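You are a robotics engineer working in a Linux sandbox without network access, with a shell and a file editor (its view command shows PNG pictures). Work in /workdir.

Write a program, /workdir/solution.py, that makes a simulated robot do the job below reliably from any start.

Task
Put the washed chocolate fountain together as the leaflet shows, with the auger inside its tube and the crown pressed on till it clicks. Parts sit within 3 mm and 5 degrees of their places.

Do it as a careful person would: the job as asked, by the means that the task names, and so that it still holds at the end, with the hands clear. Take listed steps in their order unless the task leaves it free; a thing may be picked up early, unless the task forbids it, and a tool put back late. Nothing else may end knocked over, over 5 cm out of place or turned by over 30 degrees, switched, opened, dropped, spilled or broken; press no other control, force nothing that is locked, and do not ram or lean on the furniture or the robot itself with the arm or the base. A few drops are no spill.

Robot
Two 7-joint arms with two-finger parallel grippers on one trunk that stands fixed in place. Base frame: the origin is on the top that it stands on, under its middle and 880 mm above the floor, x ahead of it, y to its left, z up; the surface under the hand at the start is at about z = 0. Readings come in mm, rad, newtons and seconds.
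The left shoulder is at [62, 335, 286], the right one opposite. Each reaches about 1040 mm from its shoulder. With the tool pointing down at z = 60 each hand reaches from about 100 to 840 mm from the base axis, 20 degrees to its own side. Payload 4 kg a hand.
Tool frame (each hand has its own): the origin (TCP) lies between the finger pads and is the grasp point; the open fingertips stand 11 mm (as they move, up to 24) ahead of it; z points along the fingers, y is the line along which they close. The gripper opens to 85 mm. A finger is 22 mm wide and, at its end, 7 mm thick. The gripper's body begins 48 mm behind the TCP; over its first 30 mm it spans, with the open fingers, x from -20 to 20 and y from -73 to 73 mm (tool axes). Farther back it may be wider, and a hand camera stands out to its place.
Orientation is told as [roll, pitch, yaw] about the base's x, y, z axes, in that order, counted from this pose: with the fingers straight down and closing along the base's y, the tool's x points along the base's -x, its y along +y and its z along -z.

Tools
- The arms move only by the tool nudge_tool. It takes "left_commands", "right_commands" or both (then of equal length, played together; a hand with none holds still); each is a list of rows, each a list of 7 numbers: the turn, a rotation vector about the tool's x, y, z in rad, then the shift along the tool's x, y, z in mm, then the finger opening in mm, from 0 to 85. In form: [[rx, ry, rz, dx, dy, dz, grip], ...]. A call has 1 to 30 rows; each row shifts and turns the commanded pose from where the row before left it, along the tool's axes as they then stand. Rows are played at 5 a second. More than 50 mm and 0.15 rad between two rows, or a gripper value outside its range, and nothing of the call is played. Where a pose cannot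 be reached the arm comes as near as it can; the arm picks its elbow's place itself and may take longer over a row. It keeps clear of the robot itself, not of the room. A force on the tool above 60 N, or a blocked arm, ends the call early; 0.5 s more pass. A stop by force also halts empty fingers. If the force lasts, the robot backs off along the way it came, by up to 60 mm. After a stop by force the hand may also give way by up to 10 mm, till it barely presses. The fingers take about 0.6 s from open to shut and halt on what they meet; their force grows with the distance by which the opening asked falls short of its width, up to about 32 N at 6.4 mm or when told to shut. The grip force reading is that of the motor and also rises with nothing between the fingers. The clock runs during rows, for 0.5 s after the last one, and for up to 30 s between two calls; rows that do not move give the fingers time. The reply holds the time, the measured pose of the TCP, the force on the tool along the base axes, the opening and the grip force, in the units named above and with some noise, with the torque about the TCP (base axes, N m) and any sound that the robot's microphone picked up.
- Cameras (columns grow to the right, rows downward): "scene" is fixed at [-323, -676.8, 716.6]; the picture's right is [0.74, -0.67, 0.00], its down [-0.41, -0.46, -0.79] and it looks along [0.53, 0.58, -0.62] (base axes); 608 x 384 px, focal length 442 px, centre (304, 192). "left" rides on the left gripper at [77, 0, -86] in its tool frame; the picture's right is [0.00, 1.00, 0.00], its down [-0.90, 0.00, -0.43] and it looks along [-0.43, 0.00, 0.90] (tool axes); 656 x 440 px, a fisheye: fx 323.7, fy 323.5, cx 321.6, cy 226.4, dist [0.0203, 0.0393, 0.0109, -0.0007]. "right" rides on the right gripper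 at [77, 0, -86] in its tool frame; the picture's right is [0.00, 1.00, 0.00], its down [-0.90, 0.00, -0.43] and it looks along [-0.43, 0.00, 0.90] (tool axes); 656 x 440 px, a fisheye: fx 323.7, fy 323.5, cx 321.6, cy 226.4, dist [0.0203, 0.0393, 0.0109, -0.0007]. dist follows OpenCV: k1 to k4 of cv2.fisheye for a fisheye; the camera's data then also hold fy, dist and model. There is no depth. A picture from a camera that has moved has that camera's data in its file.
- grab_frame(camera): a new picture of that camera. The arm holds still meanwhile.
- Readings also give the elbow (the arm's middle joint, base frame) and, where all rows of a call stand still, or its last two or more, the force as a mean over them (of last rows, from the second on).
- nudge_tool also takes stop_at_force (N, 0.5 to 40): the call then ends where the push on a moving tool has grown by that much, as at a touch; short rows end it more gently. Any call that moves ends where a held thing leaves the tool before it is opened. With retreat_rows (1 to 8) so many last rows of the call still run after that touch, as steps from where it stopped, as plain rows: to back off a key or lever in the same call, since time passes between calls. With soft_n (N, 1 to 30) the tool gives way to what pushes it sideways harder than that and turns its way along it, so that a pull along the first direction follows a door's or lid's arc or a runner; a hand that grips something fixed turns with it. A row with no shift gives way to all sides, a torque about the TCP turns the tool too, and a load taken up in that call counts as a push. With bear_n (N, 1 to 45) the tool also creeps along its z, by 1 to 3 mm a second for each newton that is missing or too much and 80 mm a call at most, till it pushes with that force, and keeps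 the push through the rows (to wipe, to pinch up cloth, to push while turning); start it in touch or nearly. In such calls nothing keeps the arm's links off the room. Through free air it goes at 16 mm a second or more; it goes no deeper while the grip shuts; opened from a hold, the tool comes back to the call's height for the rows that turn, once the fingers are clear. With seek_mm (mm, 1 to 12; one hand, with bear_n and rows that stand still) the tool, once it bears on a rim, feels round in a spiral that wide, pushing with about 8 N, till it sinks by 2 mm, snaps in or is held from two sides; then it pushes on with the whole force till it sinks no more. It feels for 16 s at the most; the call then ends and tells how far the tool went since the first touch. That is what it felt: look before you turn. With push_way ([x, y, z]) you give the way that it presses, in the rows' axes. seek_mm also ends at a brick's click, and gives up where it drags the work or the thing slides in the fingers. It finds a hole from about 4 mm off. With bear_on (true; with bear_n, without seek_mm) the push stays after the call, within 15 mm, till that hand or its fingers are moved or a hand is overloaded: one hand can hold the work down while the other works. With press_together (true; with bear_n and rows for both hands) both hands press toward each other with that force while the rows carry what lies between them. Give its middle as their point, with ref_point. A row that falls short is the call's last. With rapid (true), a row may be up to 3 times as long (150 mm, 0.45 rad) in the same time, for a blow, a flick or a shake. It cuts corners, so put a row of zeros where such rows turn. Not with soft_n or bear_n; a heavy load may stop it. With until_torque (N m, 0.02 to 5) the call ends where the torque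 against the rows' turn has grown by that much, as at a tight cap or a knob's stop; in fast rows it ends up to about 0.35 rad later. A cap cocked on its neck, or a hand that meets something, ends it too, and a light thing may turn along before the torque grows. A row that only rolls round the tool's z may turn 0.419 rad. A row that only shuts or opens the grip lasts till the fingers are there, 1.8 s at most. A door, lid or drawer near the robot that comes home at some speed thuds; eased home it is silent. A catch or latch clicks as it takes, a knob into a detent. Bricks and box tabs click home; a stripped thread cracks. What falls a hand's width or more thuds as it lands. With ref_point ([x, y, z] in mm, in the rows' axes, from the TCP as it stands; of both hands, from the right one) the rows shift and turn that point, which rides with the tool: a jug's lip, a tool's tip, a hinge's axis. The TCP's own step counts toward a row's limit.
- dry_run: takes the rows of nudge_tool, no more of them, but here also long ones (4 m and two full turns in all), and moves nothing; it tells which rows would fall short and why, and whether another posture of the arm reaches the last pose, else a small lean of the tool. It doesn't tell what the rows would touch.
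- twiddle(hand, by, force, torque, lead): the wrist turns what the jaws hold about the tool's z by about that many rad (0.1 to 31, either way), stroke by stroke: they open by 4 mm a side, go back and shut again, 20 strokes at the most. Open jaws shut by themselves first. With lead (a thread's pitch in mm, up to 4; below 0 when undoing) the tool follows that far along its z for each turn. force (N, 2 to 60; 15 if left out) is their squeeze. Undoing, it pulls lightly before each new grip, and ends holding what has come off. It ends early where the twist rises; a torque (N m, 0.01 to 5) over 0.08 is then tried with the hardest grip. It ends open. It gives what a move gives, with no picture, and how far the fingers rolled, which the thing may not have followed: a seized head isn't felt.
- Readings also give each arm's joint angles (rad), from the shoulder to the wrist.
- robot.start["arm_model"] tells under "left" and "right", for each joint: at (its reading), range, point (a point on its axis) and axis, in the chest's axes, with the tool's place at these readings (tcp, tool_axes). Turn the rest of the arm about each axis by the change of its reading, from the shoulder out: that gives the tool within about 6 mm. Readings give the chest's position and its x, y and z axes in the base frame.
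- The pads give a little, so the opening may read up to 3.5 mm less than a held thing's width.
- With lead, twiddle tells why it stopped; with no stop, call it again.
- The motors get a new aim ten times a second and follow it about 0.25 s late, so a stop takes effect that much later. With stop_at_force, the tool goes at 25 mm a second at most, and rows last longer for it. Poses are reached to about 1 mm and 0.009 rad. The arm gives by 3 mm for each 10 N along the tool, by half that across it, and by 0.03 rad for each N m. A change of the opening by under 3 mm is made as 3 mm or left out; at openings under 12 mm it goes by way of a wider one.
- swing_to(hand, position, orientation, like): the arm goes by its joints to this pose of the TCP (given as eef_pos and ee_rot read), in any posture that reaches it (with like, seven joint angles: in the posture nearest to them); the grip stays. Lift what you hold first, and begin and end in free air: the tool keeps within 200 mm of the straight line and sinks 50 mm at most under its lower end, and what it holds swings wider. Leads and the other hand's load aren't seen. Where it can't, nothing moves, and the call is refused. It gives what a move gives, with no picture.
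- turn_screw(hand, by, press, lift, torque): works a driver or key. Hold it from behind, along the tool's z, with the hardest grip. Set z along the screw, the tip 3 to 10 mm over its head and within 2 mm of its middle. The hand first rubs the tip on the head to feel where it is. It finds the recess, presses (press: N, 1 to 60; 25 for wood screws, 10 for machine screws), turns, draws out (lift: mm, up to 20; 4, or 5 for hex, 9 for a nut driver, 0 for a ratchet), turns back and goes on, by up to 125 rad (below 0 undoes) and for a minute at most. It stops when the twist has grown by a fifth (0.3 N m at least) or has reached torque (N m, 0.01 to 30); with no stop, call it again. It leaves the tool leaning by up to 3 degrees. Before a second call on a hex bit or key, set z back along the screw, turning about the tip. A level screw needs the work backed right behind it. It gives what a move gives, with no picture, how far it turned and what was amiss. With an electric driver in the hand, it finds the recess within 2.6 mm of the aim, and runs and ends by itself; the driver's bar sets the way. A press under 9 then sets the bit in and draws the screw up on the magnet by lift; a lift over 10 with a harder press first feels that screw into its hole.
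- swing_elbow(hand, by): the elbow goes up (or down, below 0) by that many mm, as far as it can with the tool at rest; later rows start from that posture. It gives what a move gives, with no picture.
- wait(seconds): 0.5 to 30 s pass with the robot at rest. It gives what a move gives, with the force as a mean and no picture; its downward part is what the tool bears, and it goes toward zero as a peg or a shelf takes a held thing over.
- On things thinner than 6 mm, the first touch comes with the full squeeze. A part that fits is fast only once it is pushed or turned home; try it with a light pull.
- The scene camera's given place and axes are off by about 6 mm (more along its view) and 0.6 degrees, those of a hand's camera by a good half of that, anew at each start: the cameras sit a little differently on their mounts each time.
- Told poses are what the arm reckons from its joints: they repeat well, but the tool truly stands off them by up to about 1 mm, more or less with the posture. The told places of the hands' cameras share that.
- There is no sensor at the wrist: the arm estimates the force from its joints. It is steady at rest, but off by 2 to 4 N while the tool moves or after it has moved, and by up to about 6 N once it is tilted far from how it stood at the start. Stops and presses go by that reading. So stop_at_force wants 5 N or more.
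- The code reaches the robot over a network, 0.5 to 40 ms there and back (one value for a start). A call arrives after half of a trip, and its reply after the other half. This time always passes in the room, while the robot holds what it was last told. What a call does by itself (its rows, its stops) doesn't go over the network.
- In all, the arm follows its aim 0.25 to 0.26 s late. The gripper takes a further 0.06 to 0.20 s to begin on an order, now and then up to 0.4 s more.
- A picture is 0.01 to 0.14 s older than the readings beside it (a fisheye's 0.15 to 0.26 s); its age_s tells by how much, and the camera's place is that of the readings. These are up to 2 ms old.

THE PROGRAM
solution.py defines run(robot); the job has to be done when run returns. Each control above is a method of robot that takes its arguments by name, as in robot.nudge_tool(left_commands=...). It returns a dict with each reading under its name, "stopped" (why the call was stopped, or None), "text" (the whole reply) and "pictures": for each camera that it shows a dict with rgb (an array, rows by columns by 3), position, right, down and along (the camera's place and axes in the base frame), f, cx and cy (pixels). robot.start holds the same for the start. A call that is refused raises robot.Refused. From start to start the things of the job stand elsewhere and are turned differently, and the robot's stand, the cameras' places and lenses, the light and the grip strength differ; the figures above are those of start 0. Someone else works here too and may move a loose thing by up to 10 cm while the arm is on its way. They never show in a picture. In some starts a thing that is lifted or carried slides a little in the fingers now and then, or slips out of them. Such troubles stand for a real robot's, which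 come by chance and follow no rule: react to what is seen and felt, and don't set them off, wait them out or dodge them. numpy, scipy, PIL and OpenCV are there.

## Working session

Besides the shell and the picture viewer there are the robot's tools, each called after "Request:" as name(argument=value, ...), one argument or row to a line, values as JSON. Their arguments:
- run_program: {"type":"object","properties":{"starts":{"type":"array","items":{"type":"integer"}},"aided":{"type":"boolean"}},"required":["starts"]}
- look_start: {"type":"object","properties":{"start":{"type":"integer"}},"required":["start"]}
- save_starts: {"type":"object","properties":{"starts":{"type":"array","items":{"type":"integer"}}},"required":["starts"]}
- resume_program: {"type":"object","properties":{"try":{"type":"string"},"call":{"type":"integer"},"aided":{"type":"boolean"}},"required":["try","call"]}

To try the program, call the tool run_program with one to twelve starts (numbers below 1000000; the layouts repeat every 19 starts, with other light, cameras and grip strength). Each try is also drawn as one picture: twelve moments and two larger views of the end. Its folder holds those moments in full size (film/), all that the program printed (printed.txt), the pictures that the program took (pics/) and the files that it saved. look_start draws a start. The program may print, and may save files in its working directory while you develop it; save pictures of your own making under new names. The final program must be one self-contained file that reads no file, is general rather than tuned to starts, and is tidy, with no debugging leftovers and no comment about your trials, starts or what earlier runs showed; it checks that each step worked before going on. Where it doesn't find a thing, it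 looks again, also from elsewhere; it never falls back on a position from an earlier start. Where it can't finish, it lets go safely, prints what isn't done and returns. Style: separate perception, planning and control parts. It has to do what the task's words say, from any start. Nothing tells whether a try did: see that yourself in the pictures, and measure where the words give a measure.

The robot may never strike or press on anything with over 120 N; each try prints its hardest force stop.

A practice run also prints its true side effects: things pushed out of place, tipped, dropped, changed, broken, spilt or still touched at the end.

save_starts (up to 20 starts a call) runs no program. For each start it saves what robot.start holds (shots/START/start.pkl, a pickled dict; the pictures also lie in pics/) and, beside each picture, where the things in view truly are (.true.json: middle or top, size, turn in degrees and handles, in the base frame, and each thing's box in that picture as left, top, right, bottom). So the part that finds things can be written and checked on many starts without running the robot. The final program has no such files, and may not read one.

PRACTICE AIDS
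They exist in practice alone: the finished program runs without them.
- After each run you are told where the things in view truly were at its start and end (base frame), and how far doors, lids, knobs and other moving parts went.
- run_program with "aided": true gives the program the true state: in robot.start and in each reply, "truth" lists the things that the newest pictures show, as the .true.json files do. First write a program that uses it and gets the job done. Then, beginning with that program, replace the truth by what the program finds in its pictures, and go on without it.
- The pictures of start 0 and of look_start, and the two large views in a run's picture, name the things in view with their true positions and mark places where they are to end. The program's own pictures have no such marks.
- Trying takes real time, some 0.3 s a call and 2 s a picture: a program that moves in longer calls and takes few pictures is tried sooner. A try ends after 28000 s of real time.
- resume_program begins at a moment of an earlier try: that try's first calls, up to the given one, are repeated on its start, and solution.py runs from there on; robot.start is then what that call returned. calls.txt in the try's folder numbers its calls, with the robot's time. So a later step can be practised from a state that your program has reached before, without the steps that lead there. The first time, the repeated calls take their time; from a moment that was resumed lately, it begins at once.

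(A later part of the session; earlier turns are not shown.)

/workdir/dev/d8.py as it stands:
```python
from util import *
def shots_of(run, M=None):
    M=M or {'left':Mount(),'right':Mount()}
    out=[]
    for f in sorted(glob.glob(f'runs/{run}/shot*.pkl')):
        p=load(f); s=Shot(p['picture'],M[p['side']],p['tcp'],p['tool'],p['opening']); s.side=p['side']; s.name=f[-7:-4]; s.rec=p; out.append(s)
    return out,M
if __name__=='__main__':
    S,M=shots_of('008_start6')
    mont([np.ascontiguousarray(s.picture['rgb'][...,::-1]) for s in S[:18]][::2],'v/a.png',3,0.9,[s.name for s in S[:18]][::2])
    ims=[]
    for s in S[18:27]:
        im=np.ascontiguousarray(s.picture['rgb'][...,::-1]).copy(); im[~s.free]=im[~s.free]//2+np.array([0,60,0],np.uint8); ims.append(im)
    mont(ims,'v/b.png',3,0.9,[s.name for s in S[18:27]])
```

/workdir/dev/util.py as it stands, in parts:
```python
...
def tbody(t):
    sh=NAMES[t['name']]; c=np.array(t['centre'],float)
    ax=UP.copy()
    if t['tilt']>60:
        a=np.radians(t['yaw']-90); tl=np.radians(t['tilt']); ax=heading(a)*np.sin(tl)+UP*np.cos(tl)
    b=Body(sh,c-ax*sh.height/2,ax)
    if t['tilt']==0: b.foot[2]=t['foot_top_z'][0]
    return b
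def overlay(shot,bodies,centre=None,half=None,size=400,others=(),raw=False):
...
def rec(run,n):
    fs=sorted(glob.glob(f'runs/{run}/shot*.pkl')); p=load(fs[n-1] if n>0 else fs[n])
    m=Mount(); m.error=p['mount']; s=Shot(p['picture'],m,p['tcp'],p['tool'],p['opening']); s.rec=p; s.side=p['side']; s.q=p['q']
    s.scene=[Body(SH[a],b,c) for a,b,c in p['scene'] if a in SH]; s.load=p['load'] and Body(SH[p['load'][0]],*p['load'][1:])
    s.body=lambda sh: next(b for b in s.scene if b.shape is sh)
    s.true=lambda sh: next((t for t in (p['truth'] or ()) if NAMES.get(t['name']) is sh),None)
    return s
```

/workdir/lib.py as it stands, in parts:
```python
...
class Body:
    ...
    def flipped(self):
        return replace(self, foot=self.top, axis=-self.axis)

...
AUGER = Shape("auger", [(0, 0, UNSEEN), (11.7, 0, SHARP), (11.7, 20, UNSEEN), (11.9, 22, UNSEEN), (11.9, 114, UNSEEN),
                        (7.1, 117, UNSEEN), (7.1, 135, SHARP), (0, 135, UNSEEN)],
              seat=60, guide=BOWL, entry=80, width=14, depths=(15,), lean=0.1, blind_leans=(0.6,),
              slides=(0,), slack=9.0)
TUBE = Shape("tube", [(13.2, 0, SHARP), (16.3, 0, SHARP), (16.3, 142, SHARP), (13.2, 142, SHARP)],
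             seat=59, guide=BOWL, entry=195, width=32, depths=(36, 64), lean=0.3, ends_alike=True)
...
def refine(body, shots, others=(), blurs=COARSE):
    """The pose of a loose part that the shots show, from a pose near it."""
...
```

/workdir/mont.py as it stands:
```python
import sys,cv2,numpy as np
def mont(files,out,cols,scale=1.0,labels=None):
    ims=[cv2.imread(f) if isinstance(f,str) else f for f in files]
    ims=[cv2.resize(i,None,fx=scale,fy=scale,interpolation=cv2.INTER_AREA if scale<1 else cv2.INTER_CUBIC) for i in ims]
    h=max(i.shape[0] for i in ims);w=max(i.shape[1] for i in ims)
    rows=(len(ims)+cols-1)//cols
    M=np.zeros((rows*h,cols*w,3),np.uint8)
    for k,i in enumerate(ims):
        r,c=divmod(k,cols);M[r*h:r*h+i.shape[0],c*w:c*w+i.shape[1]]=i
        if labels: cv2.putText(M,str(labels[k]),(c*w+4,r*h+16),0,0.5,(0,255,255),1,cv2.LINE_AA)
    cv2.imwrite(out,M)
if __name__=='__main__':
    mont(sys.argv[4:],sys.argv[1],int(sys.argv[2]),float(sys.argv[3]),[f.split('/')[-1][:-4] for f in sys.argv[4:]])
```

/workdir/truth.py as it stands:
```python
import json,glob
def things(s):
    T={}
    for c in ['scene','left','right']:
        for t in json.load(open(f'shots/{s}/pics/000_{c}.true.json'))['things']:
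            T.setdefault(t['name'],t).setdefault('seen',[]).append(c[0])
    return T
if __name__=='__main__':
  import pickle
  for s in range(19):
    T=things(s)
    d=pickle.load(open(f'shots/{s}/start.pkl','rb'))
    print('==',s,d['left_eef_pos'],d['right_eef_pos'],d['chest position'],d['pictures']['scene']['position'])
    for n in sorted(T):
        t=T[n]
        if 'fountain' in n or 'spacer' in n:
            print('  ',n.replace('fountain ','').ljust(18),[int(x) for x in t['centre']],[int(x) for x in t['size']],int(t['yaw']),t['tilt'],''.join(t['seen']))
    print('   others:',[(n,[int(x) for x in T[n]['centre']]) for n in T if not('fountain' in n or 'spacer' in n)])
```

View /workdir/v/a.png

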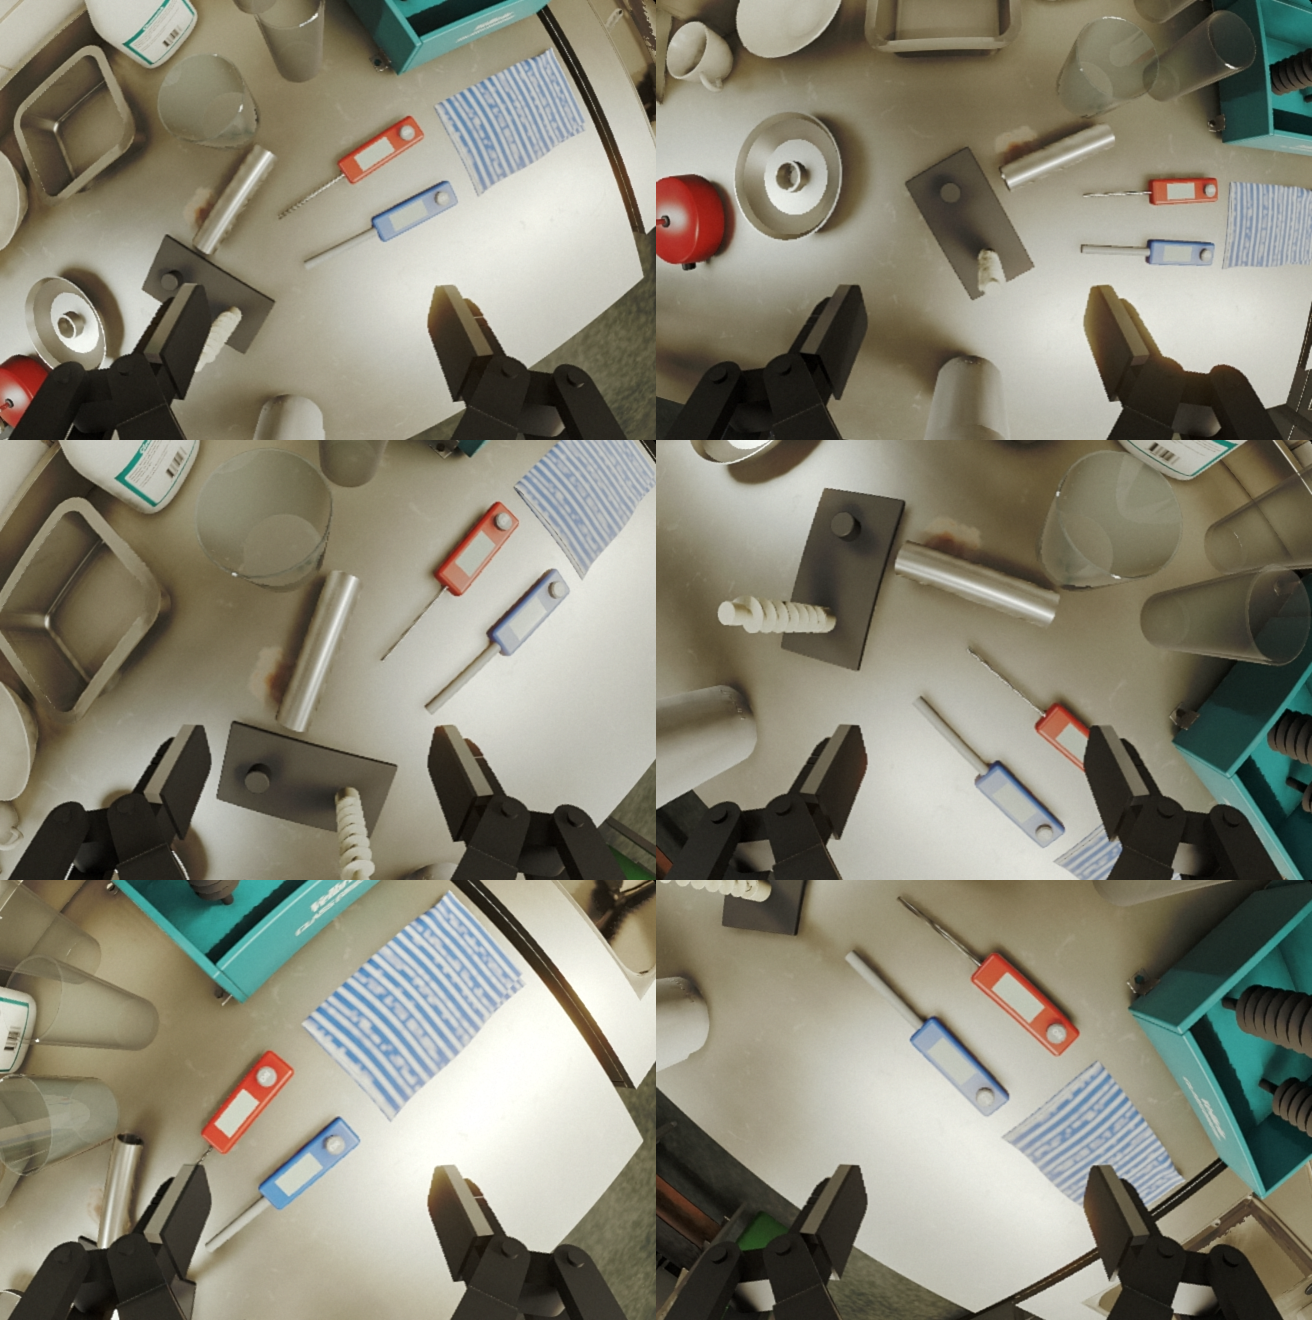

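```bash
cd /workdir && cat dev/tdet.py dev/tdet2.py; for r in runs/*; do echo -n "$r:$(ls $r/shot*.pkl 2>/dev/null | wc -l) "; done; echo; grep -vE "travel|swing|taken" runs/016_start12/log.txt | cut -c1-230 | sed -n '/PICK auger/,$p' | head -50; df -h . | tail -1
```

```text
from d8 import *
import sys
RUN={s:(f'009_start{s}' if s in (5,7,11,12) else f'010_start{s}') for s in (0,1,2,3,4,5,6,7,8,9,10,11,12,13,14,16)}
INV={v:k for k,v in NAMES.items()}
def prep(st):
    S,M=shots_of(RUN[st]); T=TR.things(st)
    for s in S:
        for t in s.rec['truth']: T.setdefault(t['name'],t)
    return S,M,T
if __name__=='__main__':
  for st in map(int,sys.argv[1:]):
    S,M,T=prep(st); t0=time.time()
    b=find(BASE,S[1:2],[Overhead(S[1])],[])[0]; sc=b.score
    b,=fit([b],[resting_prior(b)],S,(7,6,5)+COARSE,calibrate=True); m0={k:m.error.copy() for k,m in M.items()}
    O=[Overhead(s) for s in S]; found=[b]; line=f'{st}: base {sc:.2f} '
    for sh in (BOWL,LARGE,MIDDLE,SMALL,CROWN,COLLAR,AUGER,TUBE):
        c=np.array(T[INV[sh]]['centre']); r=find(sh,S,O,found)
        wrong=[q.score for q in r if norm(q.middle-c)>15]; right=[q.score for q in r if norm(q.middle-c)<=15]
        line+=f"{sh.name[:3]}{'*' if T[INV[sh]]['tilt'] else ''} {max(right,default=0):.2f}/{max(wrong,default=0):.2f} "
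        if r: found.append(r[0])
    pr=[resting_prior(b) if levelled(b) else near(b,10,4,.15) for b in found]
    out=fit(found,pr,S,(2.5,2)+FINE,calibrate=True)
    print(line,f'{time.time()-t0:.0f}s')
    print('     err',' '.join(f"{np.round(o.middle-T[INV[o.shape]]['centre']-[0,0,.5*(o.shape in (AUGER,CROWN))*-1],1).tolist()}" for o in out).replace(', ',','))
    print('     mounts',*[np.r_[m0[k][:3],M[k].error*[1,1,1,57,57,57]].round(1).tolist() for k in M])
from tdet import *
for st in map(int,sys.argv[1:]):
    S,M,T=prep(st); t0=time.time()
    b=guesses(attitudes(BASE,False)[:1],[Overhead(S[1])],COUNTER,1)[0]
    b,=fit([b],[resting_prior(b)],S,(7,6,5)+COARSE,calibrate=True); m0={k:m.error.copy() for k,m in M.items()}
    O=[Overhead(s) for s in S]; found=[b]; line=f'{st}: '
    for sh in (BOWL,LARGE,MIDDLE,SMALL,CROWN,COLLAR): found.append(find(sh,S,O,found)[0])
    pr=[resting_prior(b) if levelled(b) else near(b,10,4,.15) for b in found]
    found=fit(found,pr,S,(2.5,2)+FINE,calibrate=True)
    print(st,'err',' '.join(f"{np.round(o.middle-T[INV[o.shape]]['centre']-[0,0,.5*(o.shape in (AUGER,CROWN))*-1],1).tolist()}" for o in found).replace(', ',','),'mounts',*[np.r_[M[k].error*[1,1,1,57,57,57]].round(1).tolist() for k in M])
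    O=[Overhead(s) for s in S]
    lib.SURE=2
    for sh in (AUGER,TUBE):
        c=np.array(T[INV[sh]]['centre']); r=find(sh,S,O,found)
        print('    ',sh.name,' | '.join(f"{'**' if norm(q.middle-c)<15 else ''}{q.score:.2f} ({q.middle[0]:.0f},{q.middle[1]:.0f}) t{np.degrees(q.tilt):.0f} b{tone(q,S):.2f}" for q in r))
    lib.SURE=0.5
runs/002_start0:0 runs/003_start0:0 runs/004_start0:0 runs/005_start10:0 runs/006_start10:0 runs/007_start10:0 runs/008_start6:29 runs/009_start11:8 runs/009_start12:8 runs/009_start5:8 runs/009_start7:8 runs/010_start0:8 runs/010_start1:8 runs/010_start10:8 runs/010_start13:8 runs/010_start14:8 runs/010_start16:8 runs/010_start2:8 runs/010_start3:8 runs/010_start4:8 runs/010_start6:8 runs/010_start8:8 runs/010_start9:8 runs/011_start0:25 runs/011_start10:36 runs/011_start4:26 runs/011_start9:37 runs/012_start0:63 runs/012_start10:14 runs/012_start12:65 runs/012_start4:63 runs/013_start12:0 runs/014_start12:2 runs/015_start10:0 runs/015_start11:0 runs/015_start12:0 runs/015_start8:0 runs/016_start10:113 runs/016_start11:71 runs/016_start12:122 runs/016_start8:42 
186 PICK auger right cost 2.03 lean 0.20 depth 15 toward [0.0,-1.0,-0.0]
186   shot 22 right wall 302
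186 seen <aug 0.44 [272.9,-387.3,75.5] t0.1 err[-0.1,-2.3,-0.5]> [-0.5,-1.3,-0.1]
186 still 0.46 of 0.44
188   shot 23 right wall 306
188 seen <aug 0.53 [273.0,-387.4,75.5] t0.0 err[-0.0,-2.4,-0.5]> [0.1,-0.2,-0.0]
188 still 0.51 of 0.53
191 feel [-0.0,-6.5,-34.0] -> [-0.6,-6.3,-34.4] F [-1.1,0.2,-0.1] False
191 at grip [-0.3,0.6,0.4]
192 gripped 13.50 [-1.5,0.4,-0.4] [-0.6,0.2,0.2]
195   shot 24 right wall 319
195 load <aug 0.52 [272.3,-388.5,240.5] t0.2 err[-0.7,-2.5,0.5]> change [0.2,-0.2,0.5] [0.3,0.0,0.1]
195 CARRY aside [-48.9,0.0,-10.3] [0.4]
197   ! ['heard: thud', 'stopped in row 5 (right hand): the held thing left the tool; the commanded pose is now the measured one']
197 TROUBLE the auger slipped out of the right hand
199 SEARCH auger <aug 0.52 [214.1,-254.7,246.5] t12.8 err[-41.9,-111.7,235.5] T90>
201   shot 25 right wall 330
205   shot 26 right wall 337
205 candidates <aug 0.32 [256.9,-144.6,11.9] t90.0 err[0.9,-1.6,0.9] T90> <aug 0.27 [303.3,-404.8,31.5] t73.1 err[47.3,-261.8,20.5] T90> <aug 0.18 [362.6,-377.0,75.5] t0.0 err[106.6,-234.0,64.5] T90>
211   shot 27 right wall 345
215   shot 28 right wall 352
215   closer <aug 0.33 [256.1,-144.4,11.9] t90.0 err[0.1,-1.4,0.9] T90>
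219   shot 29 right wall 358
224   shot 30 right wall 365
224   closer <aug 0.33 [256.1,-144.4,11.9] t90.0 err[0.1,-1.4,0.9] T90> <aug 0.34 [330.0,-345.9,9.3] t82.2 err[74.0,-202.9,-1.7] T90>
228   shot 31 right wall 371
228 spots 11.90 [230.0,-240.0,0.0] [290.0,-255.0,0.0] [305.0,-150.0,0.0] [230.0,-180.0,0.0]
228 spots 65.00 [200.0,-210.0,0.0] [170.0,-165.0,0.0]
246 PICK auger left cost 5.41 lean 1.30 depth 15 toward [-0.1,-0.5,-0.9]
247   shot 32 left wall 391
247 seen <aug 0.19 [327.3,-344.7,8.9] t81.4 err[71.3,-201.7,-2.1] T90> [-2.7,1.2,-0.4]
247 TROUBLE the auger is not where it was
249 SEARCH auger <aug 0.34 [330.0,-345.9,9.3] t82.2 err[74.0,-202.9,-1.7] T90>
268   shot 33 right wall 412
274   shot 34 right wall 419
274 candidates <aug 0.29 [392.9,-395.6,11.9] t90.0 err[136.9,-252.6,0.9] T90> <aug 0.27 [359.5,-370.1,76.2] t6.7 err[103.5,-227.1,65.2] T90> <aug 0.11 [361.3,-435.4,67.5] t0.0 err[105.3,-292.4,56.5] T90>
274   closer
282   shot 35 right wall 430
293   shot 36 right wall 440
293   closer <aug 0.26 [384.9,-348.5,11.9] t90.0 err[128.9,-205.5,0.9] T90>
304   shot 37 right wall 453
307   shot 38 right wall 457
310   shot 39 right wall 461
310 candidates <aug 0.43 [495.4,-409.5,33.9] t72.7 err[239.4,-266.5,22.9] T90> <aug 0.33 [256.4,-144.7,11.9] t90.0 err[0.4,-1.7,0.9] T90> <aug 0.26 [325.4,-663.8,75.5] t0.0 err[69.4,-520.8,64.5] T90>
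319   shot 40 right wall 477
328   shot 41 right wall 489
328   closer <aug 0.35 [516.7,-396.0,11.9] t90.0 err[260.7,-253.0,0.9] T90>
342   shot 42 right wall 507
346   shot 43 right wall 514
346   closer <aug 0.35 [516.7,-396.0,11.9] t90.0 err[260.7,-253.0,0.9] T90> <aug 0.34 [256.3,-144.5,11.9] t90.0 err[0.3,-1.5,0.9] T90>
/dev/vda        252G  2.8G   79G   4% /
```

```bash
cd /workdir && cat > dev/v3.py <<'E'
from util import *
ims=[cv2.imread(f'shots/{s}/pics/000_scene.png')[60:384,150:608] for s in range(19)]
mont(ims,'v/a.png',4,0.8,list(range(19)))
E
python3 dev/v3.py
```

```text
(no output)
```

View /workdir/v/a.png

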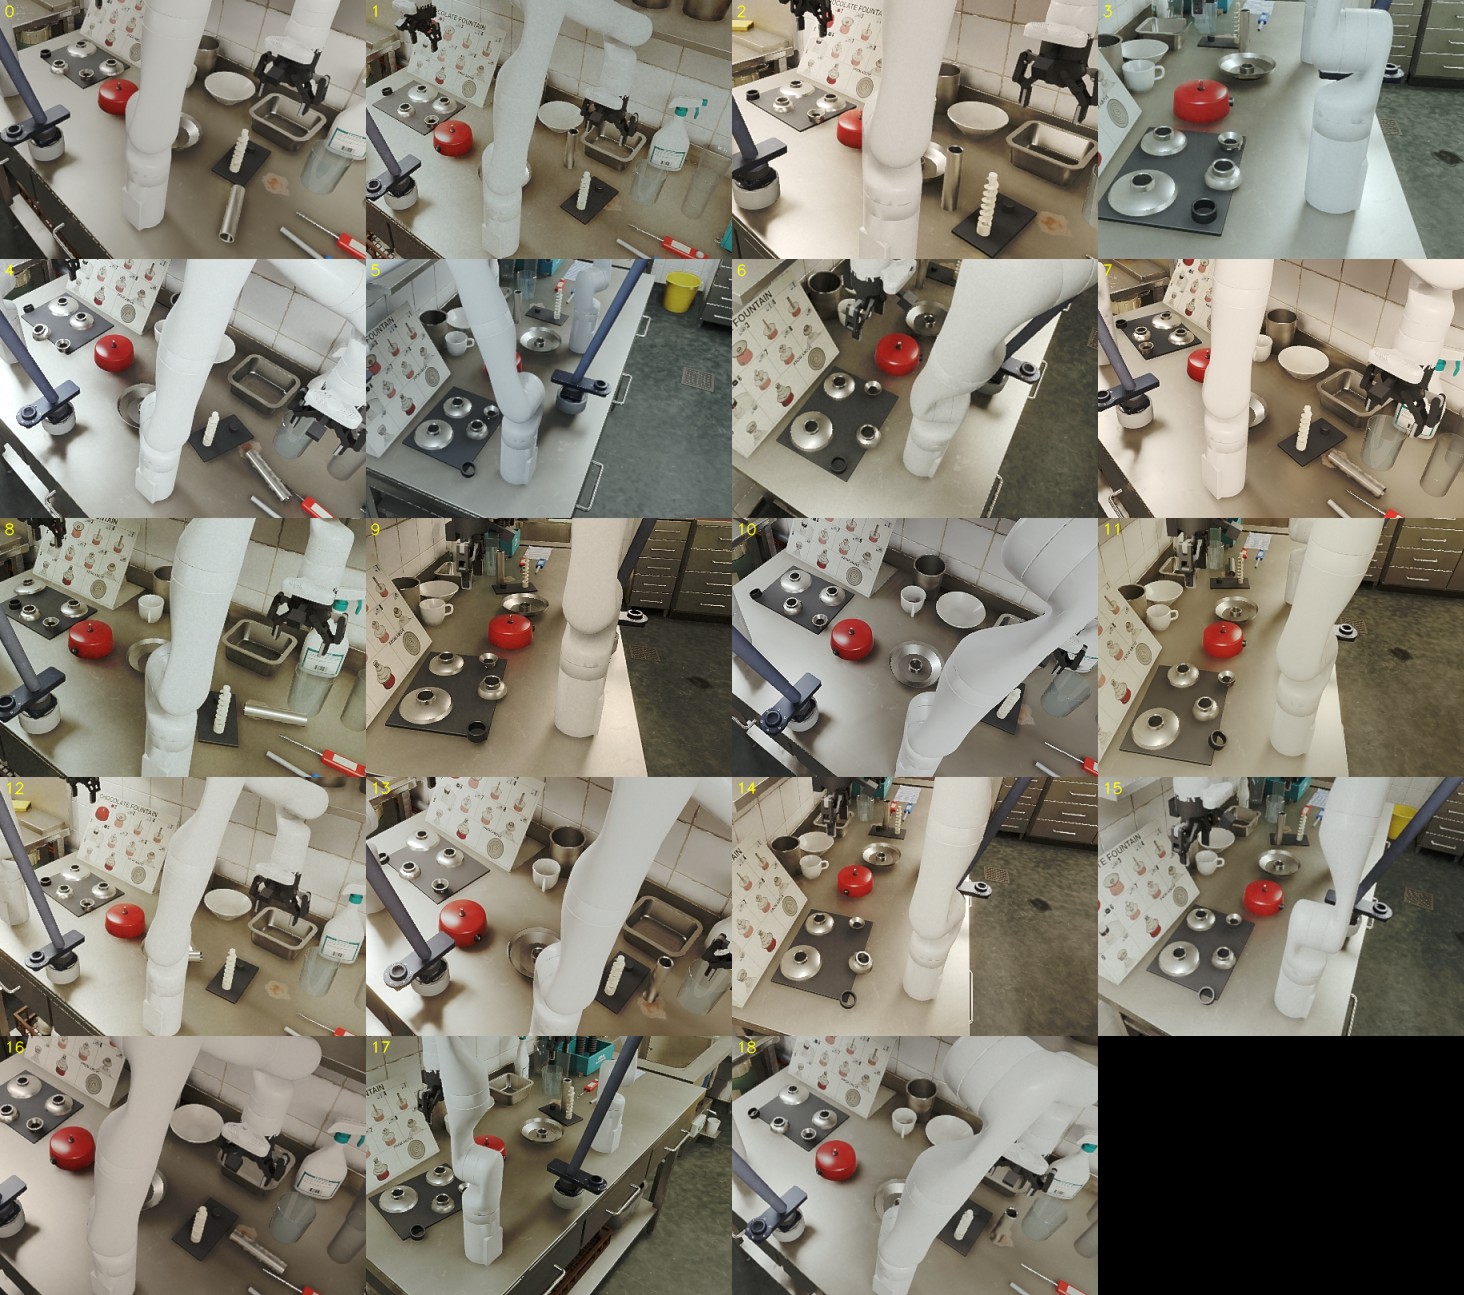

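```bash
cd /workdir && cat > dev/v3.py <<'E'
from util import *
ims=[]
for n in (25,27,28,42):
    s=rec('016_start12',n); t=s.true(AUGER); b=tbody(t)
    r=[refine(x,[s]) for x in (b,b.flipped())]; print([round(x.score,2) for x in r],t['yaw'],t['centre'])
    ims.append(overlay(s,[b],b.middle,85,380,raw=True)); ims.append(overlay(s,[max(r,key=lambda x:x.score)],b.middle,85,380))
s=rec('016_start8',12); b=tbody(s.true(AUGER)); ims+= [overlay(s,[b],b.middle,85,380,raw=True),overlay(s,[refine(b,[s])],b.middle,85,380)]
s=rec('016_start12',23); b=tbody(s.true(AUGER)); ims+= [overlay(s,[b],b.middle,55,380,raw=True),overlay(s,[refine(b,[s])],b.middle,55,380)]
mont(ims,'v/a.png',4)
E
python3 dev/v3.py
```

```text
[np.float64(0.22), np.float64(0.31)] 34.0 [256.0, -143.0, 11.0]
[np.float64(0.19), np.float64(0.32)] 34.0 [256.0, -143.0, 11.0]
[np.float64(0.22), np.float64(0.4)] 34.0 [256.0, -143.0, 11.0]
[np.float64(0.19), np.float64(0.34)] 34.0 [256.0, -143.0, 11.0]
```

View /workdir/v/a.png

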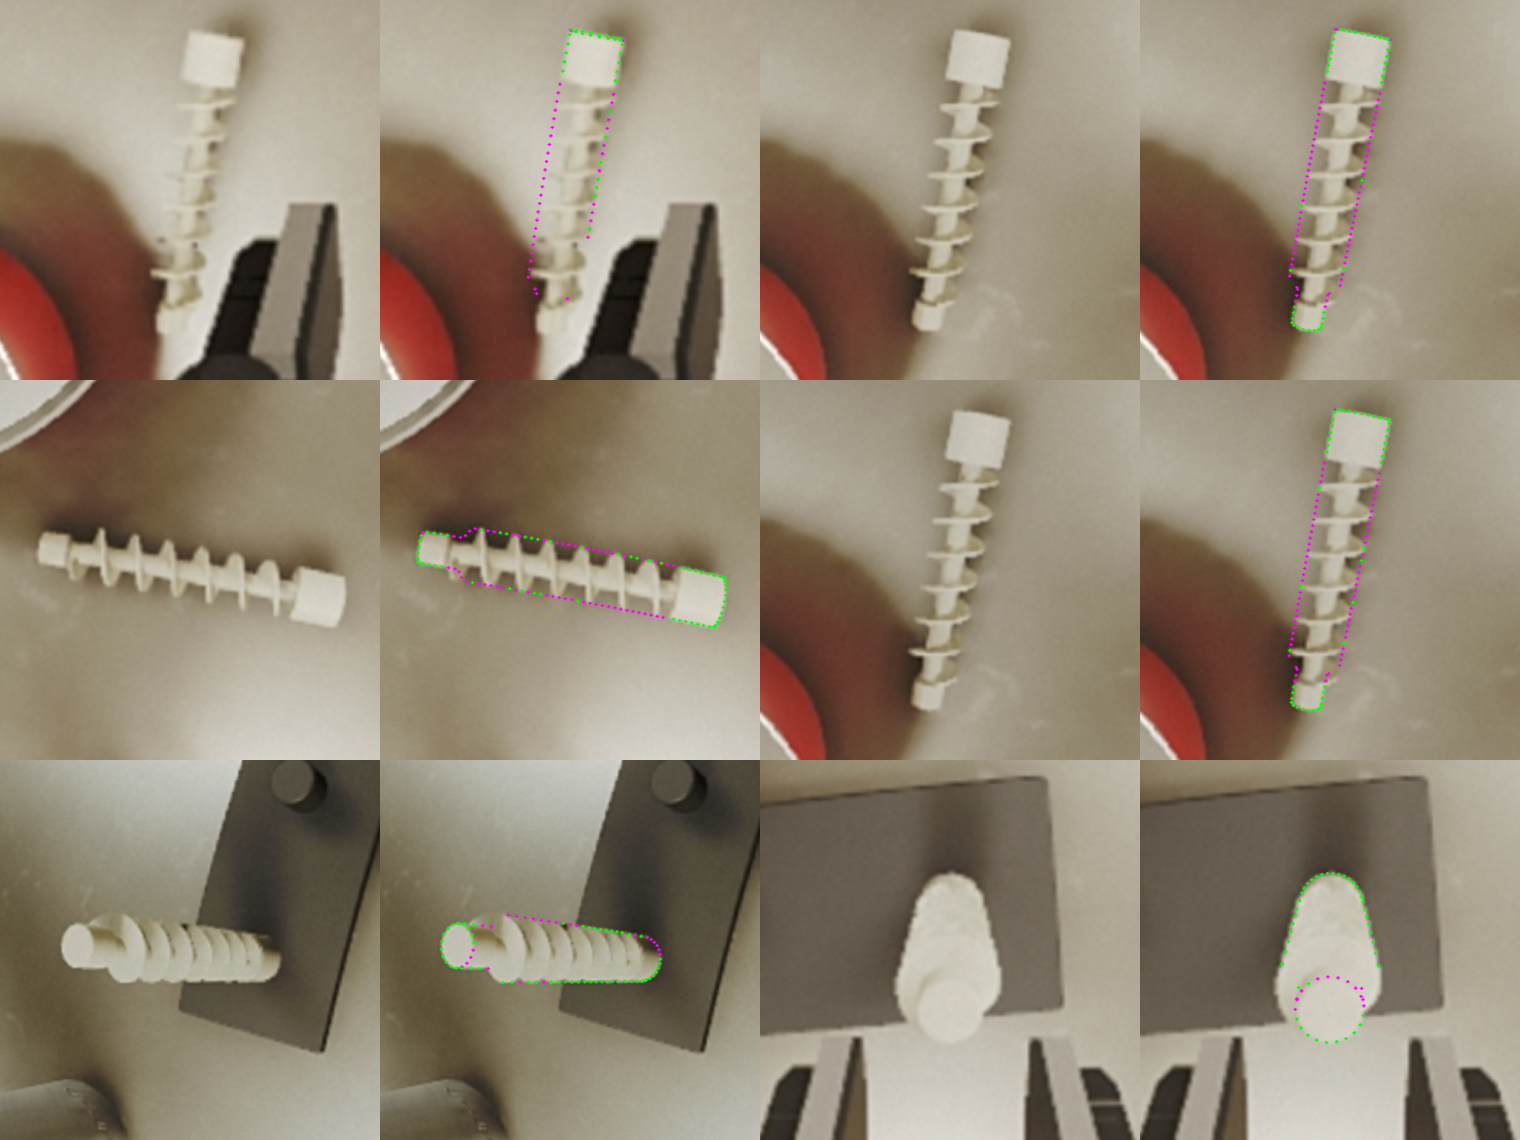

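```bash
cd /workdir && cat dev/slides.py dev/d8.py; grep -E "load|PICK|TROUBLE|LOWERED|gripped" runs/012_start12/log.txt | cut -c1-150 | head -70
```

```text
from util import *
for run in sys.argv[1:]:
    print('==',run); prev=None
    for n,f in enumerate(sorted(glob.glob(f'runs/{run}/shot*.pkl')),1):
        p=load(f)
        if not p['load']: prev=None; continue
        sh=SH[p['load'][0]]; t=next((t for t in p['truth'] or () if NAMES.get(t['name']) is sh),None)
        if not t: continue
        c=(np.array(t['centre'])-p['tcp'])@p['tool']; b=Body(sh,*p['load'][1:])
        d=c-b.middle
        if norm(d)>3 or (prev is not None and norm(c-prev)>3): print(n,sh.name,'true in tool',c.round(1),'believed',b.middle.round(1),'T',t['tilt'],'op',p['opening'],'since last',None if prev is None else (c-prev).round(1))
        prev=c
from util import *
def shots_of(run, M=None):
    M=M or {'left':Mount(),'right':Mount()}
    out=[]
    for f in sorted(glob.glob(f'runs/{run}/shot*.pkl')):
        p=load(f); s=Shot(p['picture'],M[p['side']],p['tcp'],p['tool'],p['opening']); s.side=p['side']; s.name=f[-7:-4]; s.rec=p; out.append(s)
    return out,M
if __name__=='__main__':
    S,M=shots_of('008_start6')
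    mont([np.ascontiguousarray(s.picture['rgb'][...,::-1]) for s in S[:18]][::2],'v/a.png',3,0.9,[s.name for s in S[:18]][::2])
    ims=[]
    for s in S[18:27]:
        im=np.ascontiguousarray(s.picture['rgb'][...,::-1]).copy(); im[~s.free]=im[~s.free]//2+np.array([0,60,0],np.uint8); ims.append(im)
    mont(ims,'v/b.png',3,0.9,[s.name for s in S[18:27]])
116 PICK tube left cost 5.00 lean 1.30 depth 36 toward [0.1,-0.3,-1.0]
124 gripped 32.80 [-2.5,0.0,0.4] [-0.5,-0.6,0.1]
126 load <tub 0.60 [249.4,-229.0,204.0] t73.9 err[-0.6,-0.0,1.0] T106> change [-0.1,-0.2,-0.1] [0.0,0.2,0.2]
144 load <tub 0.73 [334.9,-479.0,243.5] t0.3 err[-0.1,2.0,-0.5] T180> change [-0.8,0.9,-0.6] [0.0,-0.0,0.0]
183 PICK bowl right cost 1.67 lean 0.20 depth 25 toward [0.1,-1.0,0.0]
191 gripped 41.60 [-1.5,-0.3,-1.3] [-0.5,-0.4,-0.2]
193 load <bow 0.50 [266.1,-183.0,190.7] t0.5 err[-0.9,-3.0,1.7]> change [0.7,1.1,-1.0] [0.5,-0.0,0.1]
197 load <bow 0.36 [221.9,248.2,187.4] t1.5 err[2.9,-0.8,4.4] T1> change [-0.8,-0.2,1.2] [-1.3,0.0,-0.3]
202 load <bow 0.31 [285.2,13.4,106.4] t0.7 err[2.2,-1.6,4.4]> change [-1.0,0.1,2.4] [-0.5,0.0,-0.1]
208 LOWERED bowl step [0.0,0.0,0.0] foot [-0.6,0.3,9.1] lowest 0.00
208 load <bow 0.54 [283.7,12.7,80.9] t1.6 err[0.7,-2.3,1.9] T1> change [-2.4,0.0,2.6] [1.3,0.1,0.2]
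214 LOWERED bowl step [0.0,0.0,0.0] foot [0.1,1.4,1.5] lowest 0.00
224 PICK auger right cost 1.99 lean 0.20 depth 15 toward [0.1,-1.0,-0.0]
230 gripped 13.30 [-0.6,0.0,0.9] [0.3,-0.1,-0.1]
232 load <aug 0.55 [271.6,-386.6,240.6] t0.1 err[-1.4,-1.6,-0.4]> change [0.2,0.5,0.3] [0.1,-0.0,0.0]
238 load <aug 0.54 [234.3,11.9,240.6] t0.3 err[1.3,-2.1,0.6]> change [-1.3,0.8,-1.0] [0.1,-0.0,0.0]
241 load <aug 0.58 [285.2,14.4,159.4] t0.5 err[0.2,-1.6,0.4] T1> change [-0.1,-0.5,-0.2] [-0.1,0.2,-0.0]
249 LOWERED auger step [0.0,0.0,0.0] foot [0.2,1.0,0.2] lowest 0.00
265 PICK tube right cost 2.12 lean 0.40 depth 36 toward [0.9,0.5,0.0]
273 gripped 32.50 [-2.3,0.1,1.8] [0.2,0.5,-0.4]
274 load <tub 0.50 [335.4,-485.5,180.0] t0.3 err[-0.6,-1.5,-1.0] T180> change [0.1,0.3,-0.8] [0.0,0.2,0.0]
281 load <tub 0.50 [238.4,-67.5,284.3] t0.4 err[0.4,-1.5,-0.7] T180> change [1.2,-0.2,0.1] [-0.2,0.0,-0.1]
284 load <tub 0.45 [287.6,15.1,277.4] t0.9 err[0.6,-0.9,2.4] T179> change [2.1,0.8,1.3] [-1.0,-0.4,-0.4]
296 LOWERED tube step [0.0,0.0,0.0] foot [-0.6,0.0,2.6] lowest 0.00
296 load <tub 0.48 [285.5,15.2,135.0] t0.8 err[0.5,-0.8,1.0] T180> change [1.3,0.0,2.0] [-0.9,-0.1,-0.3]
301 LOWERED tube step [0.0,0.0,0.0] foot [-0.2,0.3,1.2] lowest 0.00
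320 PICK spacer collar left cost 2.33 lean 0.85 depth 11 toward [-0.1,1.0,-0.0]
327 gripped 41.10 [-3.4,-1.3,3.3] [0.6,-0.3,0.0]
328 load <spa 0.72 [259.3,418.0,118.1] t0.6 err[1.3,-0.0,0.1]> change [0.4,1.7,-0.0] [0.3,-0.3,0.3]
335 load <spa 0.55 [225.4,-19.9,229.5] t0.6 err[0.4,-0.9,0.5] T1> change [0.7,-0.6,-0.1] [-0.3,0.4,-0.4]
337 load <spa 0.63 [285.7,15.1,223.1] t0.3 err[0.7,-0.9,1.1]> change [-0.2,-0.0,-0.7] [0.1,0.3,0.1]
348 LOWERED spacer collar step [0.0,0.0,0.0] foot [0.0,-1.4,1.2] lowest 0.00
358 PICK large tier left cost 3.15 lean 0.85 depth 9.50 toward [-0.1,1.0,-0.0]
365 gripped 41.60 [-0.4,0.3,4.1] [-0.1,-0.3,0.2]
367 load <lar 0.47 [390.7,394.5,124.3] t0.5 err[0.7,-0.5,0.3]> change [0.4,1.4,-0.5] [-0.3,-0.2,-0.3]
371 load <lar 0.51 [333.2,-66.8,233.3] t0.2 err[1.2,-0.8,0.3] T1> change [0.1,0.2,0.4] [0.0,0.0,0.0]
374 load <lar 0.50 [286.5,15.3,227.8] t0.2 err[0.5,-0.7,0.8]> change [-0.4,-0.5,-0.8] [0.1,0.1,0.1]
384 LOWERED large tier step [0.0,0.0,0.0] foot [-0.1,-0.8,0.9] lowest 0.00
392 PICK middle tier left cost 1.80 lean 0.60 depth 9.50 toward [0.4,0.9,-0.0]
400 gripped 41.10 [-0.8,0.3,2.3] [-0.4,-0.7,-0.2]
401 load <mid 0.51 [375.8,213.3,124.1] t0.5 err[0.8,0.3,1.1]> change [0.5,1.0,-0.7] [0.2,-0.1,0.1]
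406 load <mid 0.49 [240.4,-65.8,232.9] t0.7 err[1.4,-0.8,-0.1] T1> change [0.5,-0.2,0.9] [-0.3,0.1,-0.2]
409 load <mid 0.56 [285.0,15.3,227.8] t0.6 err[1.0,-0.7,-0.2] T1> change [-0.5,-0.1,0.2] [-0.5,0.1,-0.4]
418 LOWERED middle tier step [0.0,0.0,0.0] foot [-0.1,-0.2,0.2] lowest 0.00
427 PICK small tier left cost 0.87 lean 0.60 depth 9.50 toward [-0.2,1.0,-0.0]
434 gripped 40.80 [-1.1,-0.3,1.9] [0.1,-0.4,0.7]
436 load <sma 0.51 [262.2,307.7,123.5] t0.6 err[1.2,0.7,-0.5]> change [-0.3,1.7,-0.1] [0.5,-0.0,0.3]
441 load <sma 0.50 [225.4,-18.9,234.4] t0.7 err[0.4,-0.9,0.4] T1> change [0.6,-0.5,-0.0] [-0.6,0.1,-0.4]
443 load <sma 0.54 [285.2,15.3,226.7] t0.7 err[0.2,-0.7,-0.3] T1> change [-0.5,-0.1,0.3] [0.5,0.1,0.4]
452 LOWERED small tier step [0.0,0.0,0.0] foot [0.3,-0.5,0.1] lowest 0.00
460 PICK crown left cost 0.69 lean 0.20 depth 16 toward [-0.2,1.0,0.0]
468 gripped 49.70 [-0.8,1.1,1.1] [0.2,0.5,0.3]
469 load <cro 0.37 [263.6,184.3,117.5] t1.5 err[0.6,2.3,6.5]> change [1.6,1.3,2.5] [-1.1,0.0,-0.2]
473 load <cro 0.42 [262.2,-27.4,227.4] t1.6 err[2.2,1.6,3.4] T1> change [-0.5,0.0,2.8] [-1.6,-0.0,-0.3]
476 load <cro 0.55 [287.1,15.0,222.8] t0.9 err[2.1,1.0,2.8] T3> change [-0.8,0.4,1.2] [0.7,-0.0,0.1]
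482 LOWERED crown step [0.0,0.0,0.0] foot [0.3,-0.1,4.7] lowest 0.00
```

```bash
cd /workdir && grep -E "load|gripped" runs/016_start12/log.txt | cut -c1-150 | head -8; grep -B6 -A3 "small tier is not" runs/016_start10/log.txt | grep -v taken | cut -c1-200; grep -B7 "tube is not" runs/016_start11/log.txt | grep -v taken| cut -c1-200 | head -30;  grep -E "candidates <tub|closer <tub" runs/016_start11/log.txt | cut -c1-240 | head -5
```

```text
112 gripped 32.50 [-2.3,-1.3,-0.3] [-0.0,-0.5,0.4]
114 load <tub 0.50 [245.7,-230.1,203.4] t105.4 err[-1.3,0.9,0.4] T106> change [-0.8,-1.4,1.2] [0.1,0.3,0.1]
122 load <tub 0.56 [335.7,-481.2,243.3] t0.2 err[-1.3,-1.2,1.3]> change [-0.6,0.9,0.5] [-0.2,0.1,-0.3]
156 gripped 40.80 [-0.7,-1.1,-1.8] [-0.2,0.5,-0.2]
158 load <bow 0.50 [266.8,-182.9,190.1] t0.5 err[-0.2,-1.9,0.1]> change [-0.2,0.0,-0.3] [0.4,0.0,0.1]
163 load <bow 0.54 [283.1,256.7,188.6] t0.4 err[1.1,-1.3,0.6] T1> change [-1.6,0.7,-0.9] [-0.2,-0.2,-0.0]
167 load <bow 0.58 [286.0,14.0,110.1] t0.2 err[1.0,-1.0,0.1]> change [0.6,0.2,0.2] [-0.0,-0.0,-0.0]
192 gripped 13.50 [-1.5,0.4,-0.4] [-0.6,0.2,0.2]
689   MOVED small fountain tier [277.0, 289.0, 23.0] [308.0, 251.0, 23.0] T 0 0
689   MOVED small fountain tier [308.0, 251.0, 23.0] [323.0, 233.0, 23.0] T 0 0
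689   shot 99 left wall 967
689 seen <sma 0.35 [277.0,290.6,23.0] t0.0 err[-46.0,57.6,-0.0]> [0.0,0.4,-2.2]
689 still 0.02 of 0.35
689 TROUBLE the small tier is not where it was
691 SEARCH small tier <sma 0.73 [277.0,290.2,25.2] t0.1 err[-46.0,57.2,2.2]>
702   swing left 2.86 rad 9.6s
702   travel left #0 2.84 rad 9.6s tcp [259.5,307.6,292.3] q [0.8,-0.6,0.6,2.3,0.2,1.1,0.4] qerr 0.02
341   travel right #0 0.51 rad 5.9s tcp [216.8,-610.2,288.1] q [-1.1,0.1,-0.0,1.9,-0.0,1.2,1.6] qerr 0.01
355   swing left 1.49 rad 5.8s
360   travel left #0 2.45 rad 17.3s tcp [302.4,-420.6,203.0] q [1.1,1.0,-0.6,0.9,-2.2,-0.9,-0.3] qerr 0.33
360 PICK tube left cost 4.74 lean 1.05 depth 36 toward [0.3,0.1,-1.0]
361   shot 54 left wall 533
361 seen <tub 0.23 [363.7,-533.8,16.3] t90.0 err[0.7,0.2,0.3] T90> [1.4,0.5,-0.0]
361 TROUBLE the tube is not where it was
63 candidates <tub 0.46 [362.3,-534.2,16.3] t90.0 err[-0.7,-0.2,0.3] T90> <tub 0.26 [436.7,228.6,13.3] t77.0 err[73.7,762.6,-2.7] T90> <tub 0.25 [327.9,-673.9,79.0] t0.0 err[-35.1,-139.9,63.0] T90>
390 candidates <tub 0.40 [362.8,-427.2,16.3] t90.0 err[-0.2,106.8,0.3] T90> <tub 0.37 [248.4,-734.4,38.6] t68.6 err[-114.6,-200.4,22.6] T90> <tub 0.23 [329.5,-705.5,79.0] t0.0 err[-33.5,-171.5,63.0] T90>
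402   closer <tub 0.39 [360.7,-424.0,18.1] t79.2 err[-2.3,110.0,2.1] T90>
412   closer <tub 0.39 [360.7,-424.0,18.1] t79.2 err[-2.3,110.0,2.1] T90> <tub 0.40 [332.7,-739.6,11.0] t95.0 err[-30.3,-205.6,-5.0] T90>
```

```bash
cd /workdir && grep -vE "travel|swing|taken" runs/016_start11/log.txt | sed -n '/shot 53/,$p' | cut -c1-200 | head -40; cat > dev/v3.py <<'E'
from util import *
ims=[]
for n in (6,54,55,56):
    s=rec('016_start11',n); t=s.true(TUBE); b=tbody(t); print(t['centre'],t['yaw'])
    ims.append(overlay(s,[b],None,85,656,raw=n!=54))
mont(ims,'v/a.png',2)
E
python3 dev/v3.py
```

```text
335   shot 53 right wall 498
335 spots 16.30 [290.0,-270.0,0.0] [245.0,-225.0,0.0] [290.0,-195.0,0.0] [260.0,-315.0,0.0]
335 spots 65.00 [290.0,-255.0,0.0] [260.0,-210.0,0.0] [320.0,-210.0,0.0]
360 PICK tube left cost 4.74 lean 1.05 depth 36 toward [0.3,0.1,-1.0]
361   shot 54 left wall 533
361 seen <tub 0.23 [363.7,-533.8,16.3] t90.0 err[0.7,0.2,0.3] T90> [1.4,0.5,-0.0]
361 TROUBLE the tube is not where it was
362 SEARCH tube <tub 0.46 [362.3,-534.2,16.3] t90.0 err[-0.7,-0.2,0.3] T90>
385   shot 55 right wall 566
390   shot 56 right wall 574
390 candidates <tub 0.40 [362.8,-427.2,16.3] t90.0 err[-0.2,106.8,0.3] T90> <tub 0.37 [248.4,-734.4,38.6] t68.6 err[-114.6,-200.4,22.6] T90> <tub 0.23 [329.5,-705.5,79.0] t0.0 err[-33.5,-171.5,63.0] T
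398   shot 57 right wall 587
402   shot 58 right wall 594
402   closer <tub 0.39 [360.7,-424.0,18.1] t79.2 err[-2.3,110.0,2.1] T90>
408   shot 59 right wall 603
412   shot 60 right wall 610
412   closer <tub 0.39 [360.7,-424.0,18.1] t79.2 err[-2.3,110.0,2.1] T90> <tub 0.40 [332.7,-739.6,11.0] t95.0 err[-30.3,-205.6,-5.0] T90>
420   shot 61 right wall 622
420 spots 11.90 [290.0,-270.0,0.0] [245.0,-240.0,0.0] [290.0,-210.0,0.0] [275.0,-330.0,0.0]
420 spots 65.00 [275.0,-255.0,0.0] [275.0,-195.0,0.0] [230.0,-225.0,0.0]
420 TROUBLE neither hand can take the auger
420 SEARCH auger <aug 0.50 [367.1,-529.7,11.9] t90.0 err[65.1,-119.7,-64.1]>
425   shot 62 right wall 632
429   shot 63 right wall 638
429 candidates <aug 0.51 [362.9,-531.2,37.5] t80.5 err[60.9,-121.2,-38.5]> <aug 0.45 [301.7,-409.5,75.5] t0.0 err[-0.3,0.5,-0.5]> <aug 0.36 [346.9,-368.2,11.9] t90.0 err[44.9,41.8,-64.1]>
435   shot 64 right wall 650
435 spots 11.90 [290.0,-270.0,0.0] [245.0,-240.0,0.0] [290.0,-210.0,0.0] [275.0,-330.0,0.0]
435 spots 65.00 [275.0,-255.0,0.0] [260.0,-195.0,0.0] [335.0,-255.0,0.0]
443 PICK auger right cost 5.17 lean 0.85 depth 15 toward [0.7,0.0,-0.7]
444   shot 65 right wall 664
444 seen <aug 0.10 [367.3,-528.2,38.4] t80.6 err[65.3,-118.2,-37.6]> [4.5,3.0,0.9]
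444 TROUBLE the auger is not where it was
446 SEARCH auger <aug 0.51 [362.9,-531.2,37.5] t80.5 err[60.9,-121.2,-38.5]>
451   shot 66 right wall 673
457   shot 67 right wall 681
457 candidates <aug 0.54 [362.4,-530.9,37.0] t80.0 err[60.4,-120.9,-39.0]> <aug 0.48 [302.4,-409.7,75.5] t0.0 err[0.4,0.3,-0.5]> <aug 0.41 [350.9,-367.5,11.8] t90.0 err[48.9,42.5,-64.2]>
463   shot 68 right wall 690
463 spots 11.90 [290.0,-270.0,0.0] [245.0,-240.0,0.0] [290.0,-210.0,0.0] [275.0,-330.0,0.0]
463 spots 65.00 [275.0,-255.0,0.0] [275.0,-195.0,0.0] [335.0,-255.0,0.0]
472 PICK auger right cost 5.09 lean 0.85 depth 15 toward [0.7,0.0,-0.7]
[363.0, -534.0, 16.0] 12.0
[363.0, -534.0, 16.0] 12.0
[363.0, -534.0, 16.0] 12.0
[363.0, -534.0, 16.0] 12.0
```

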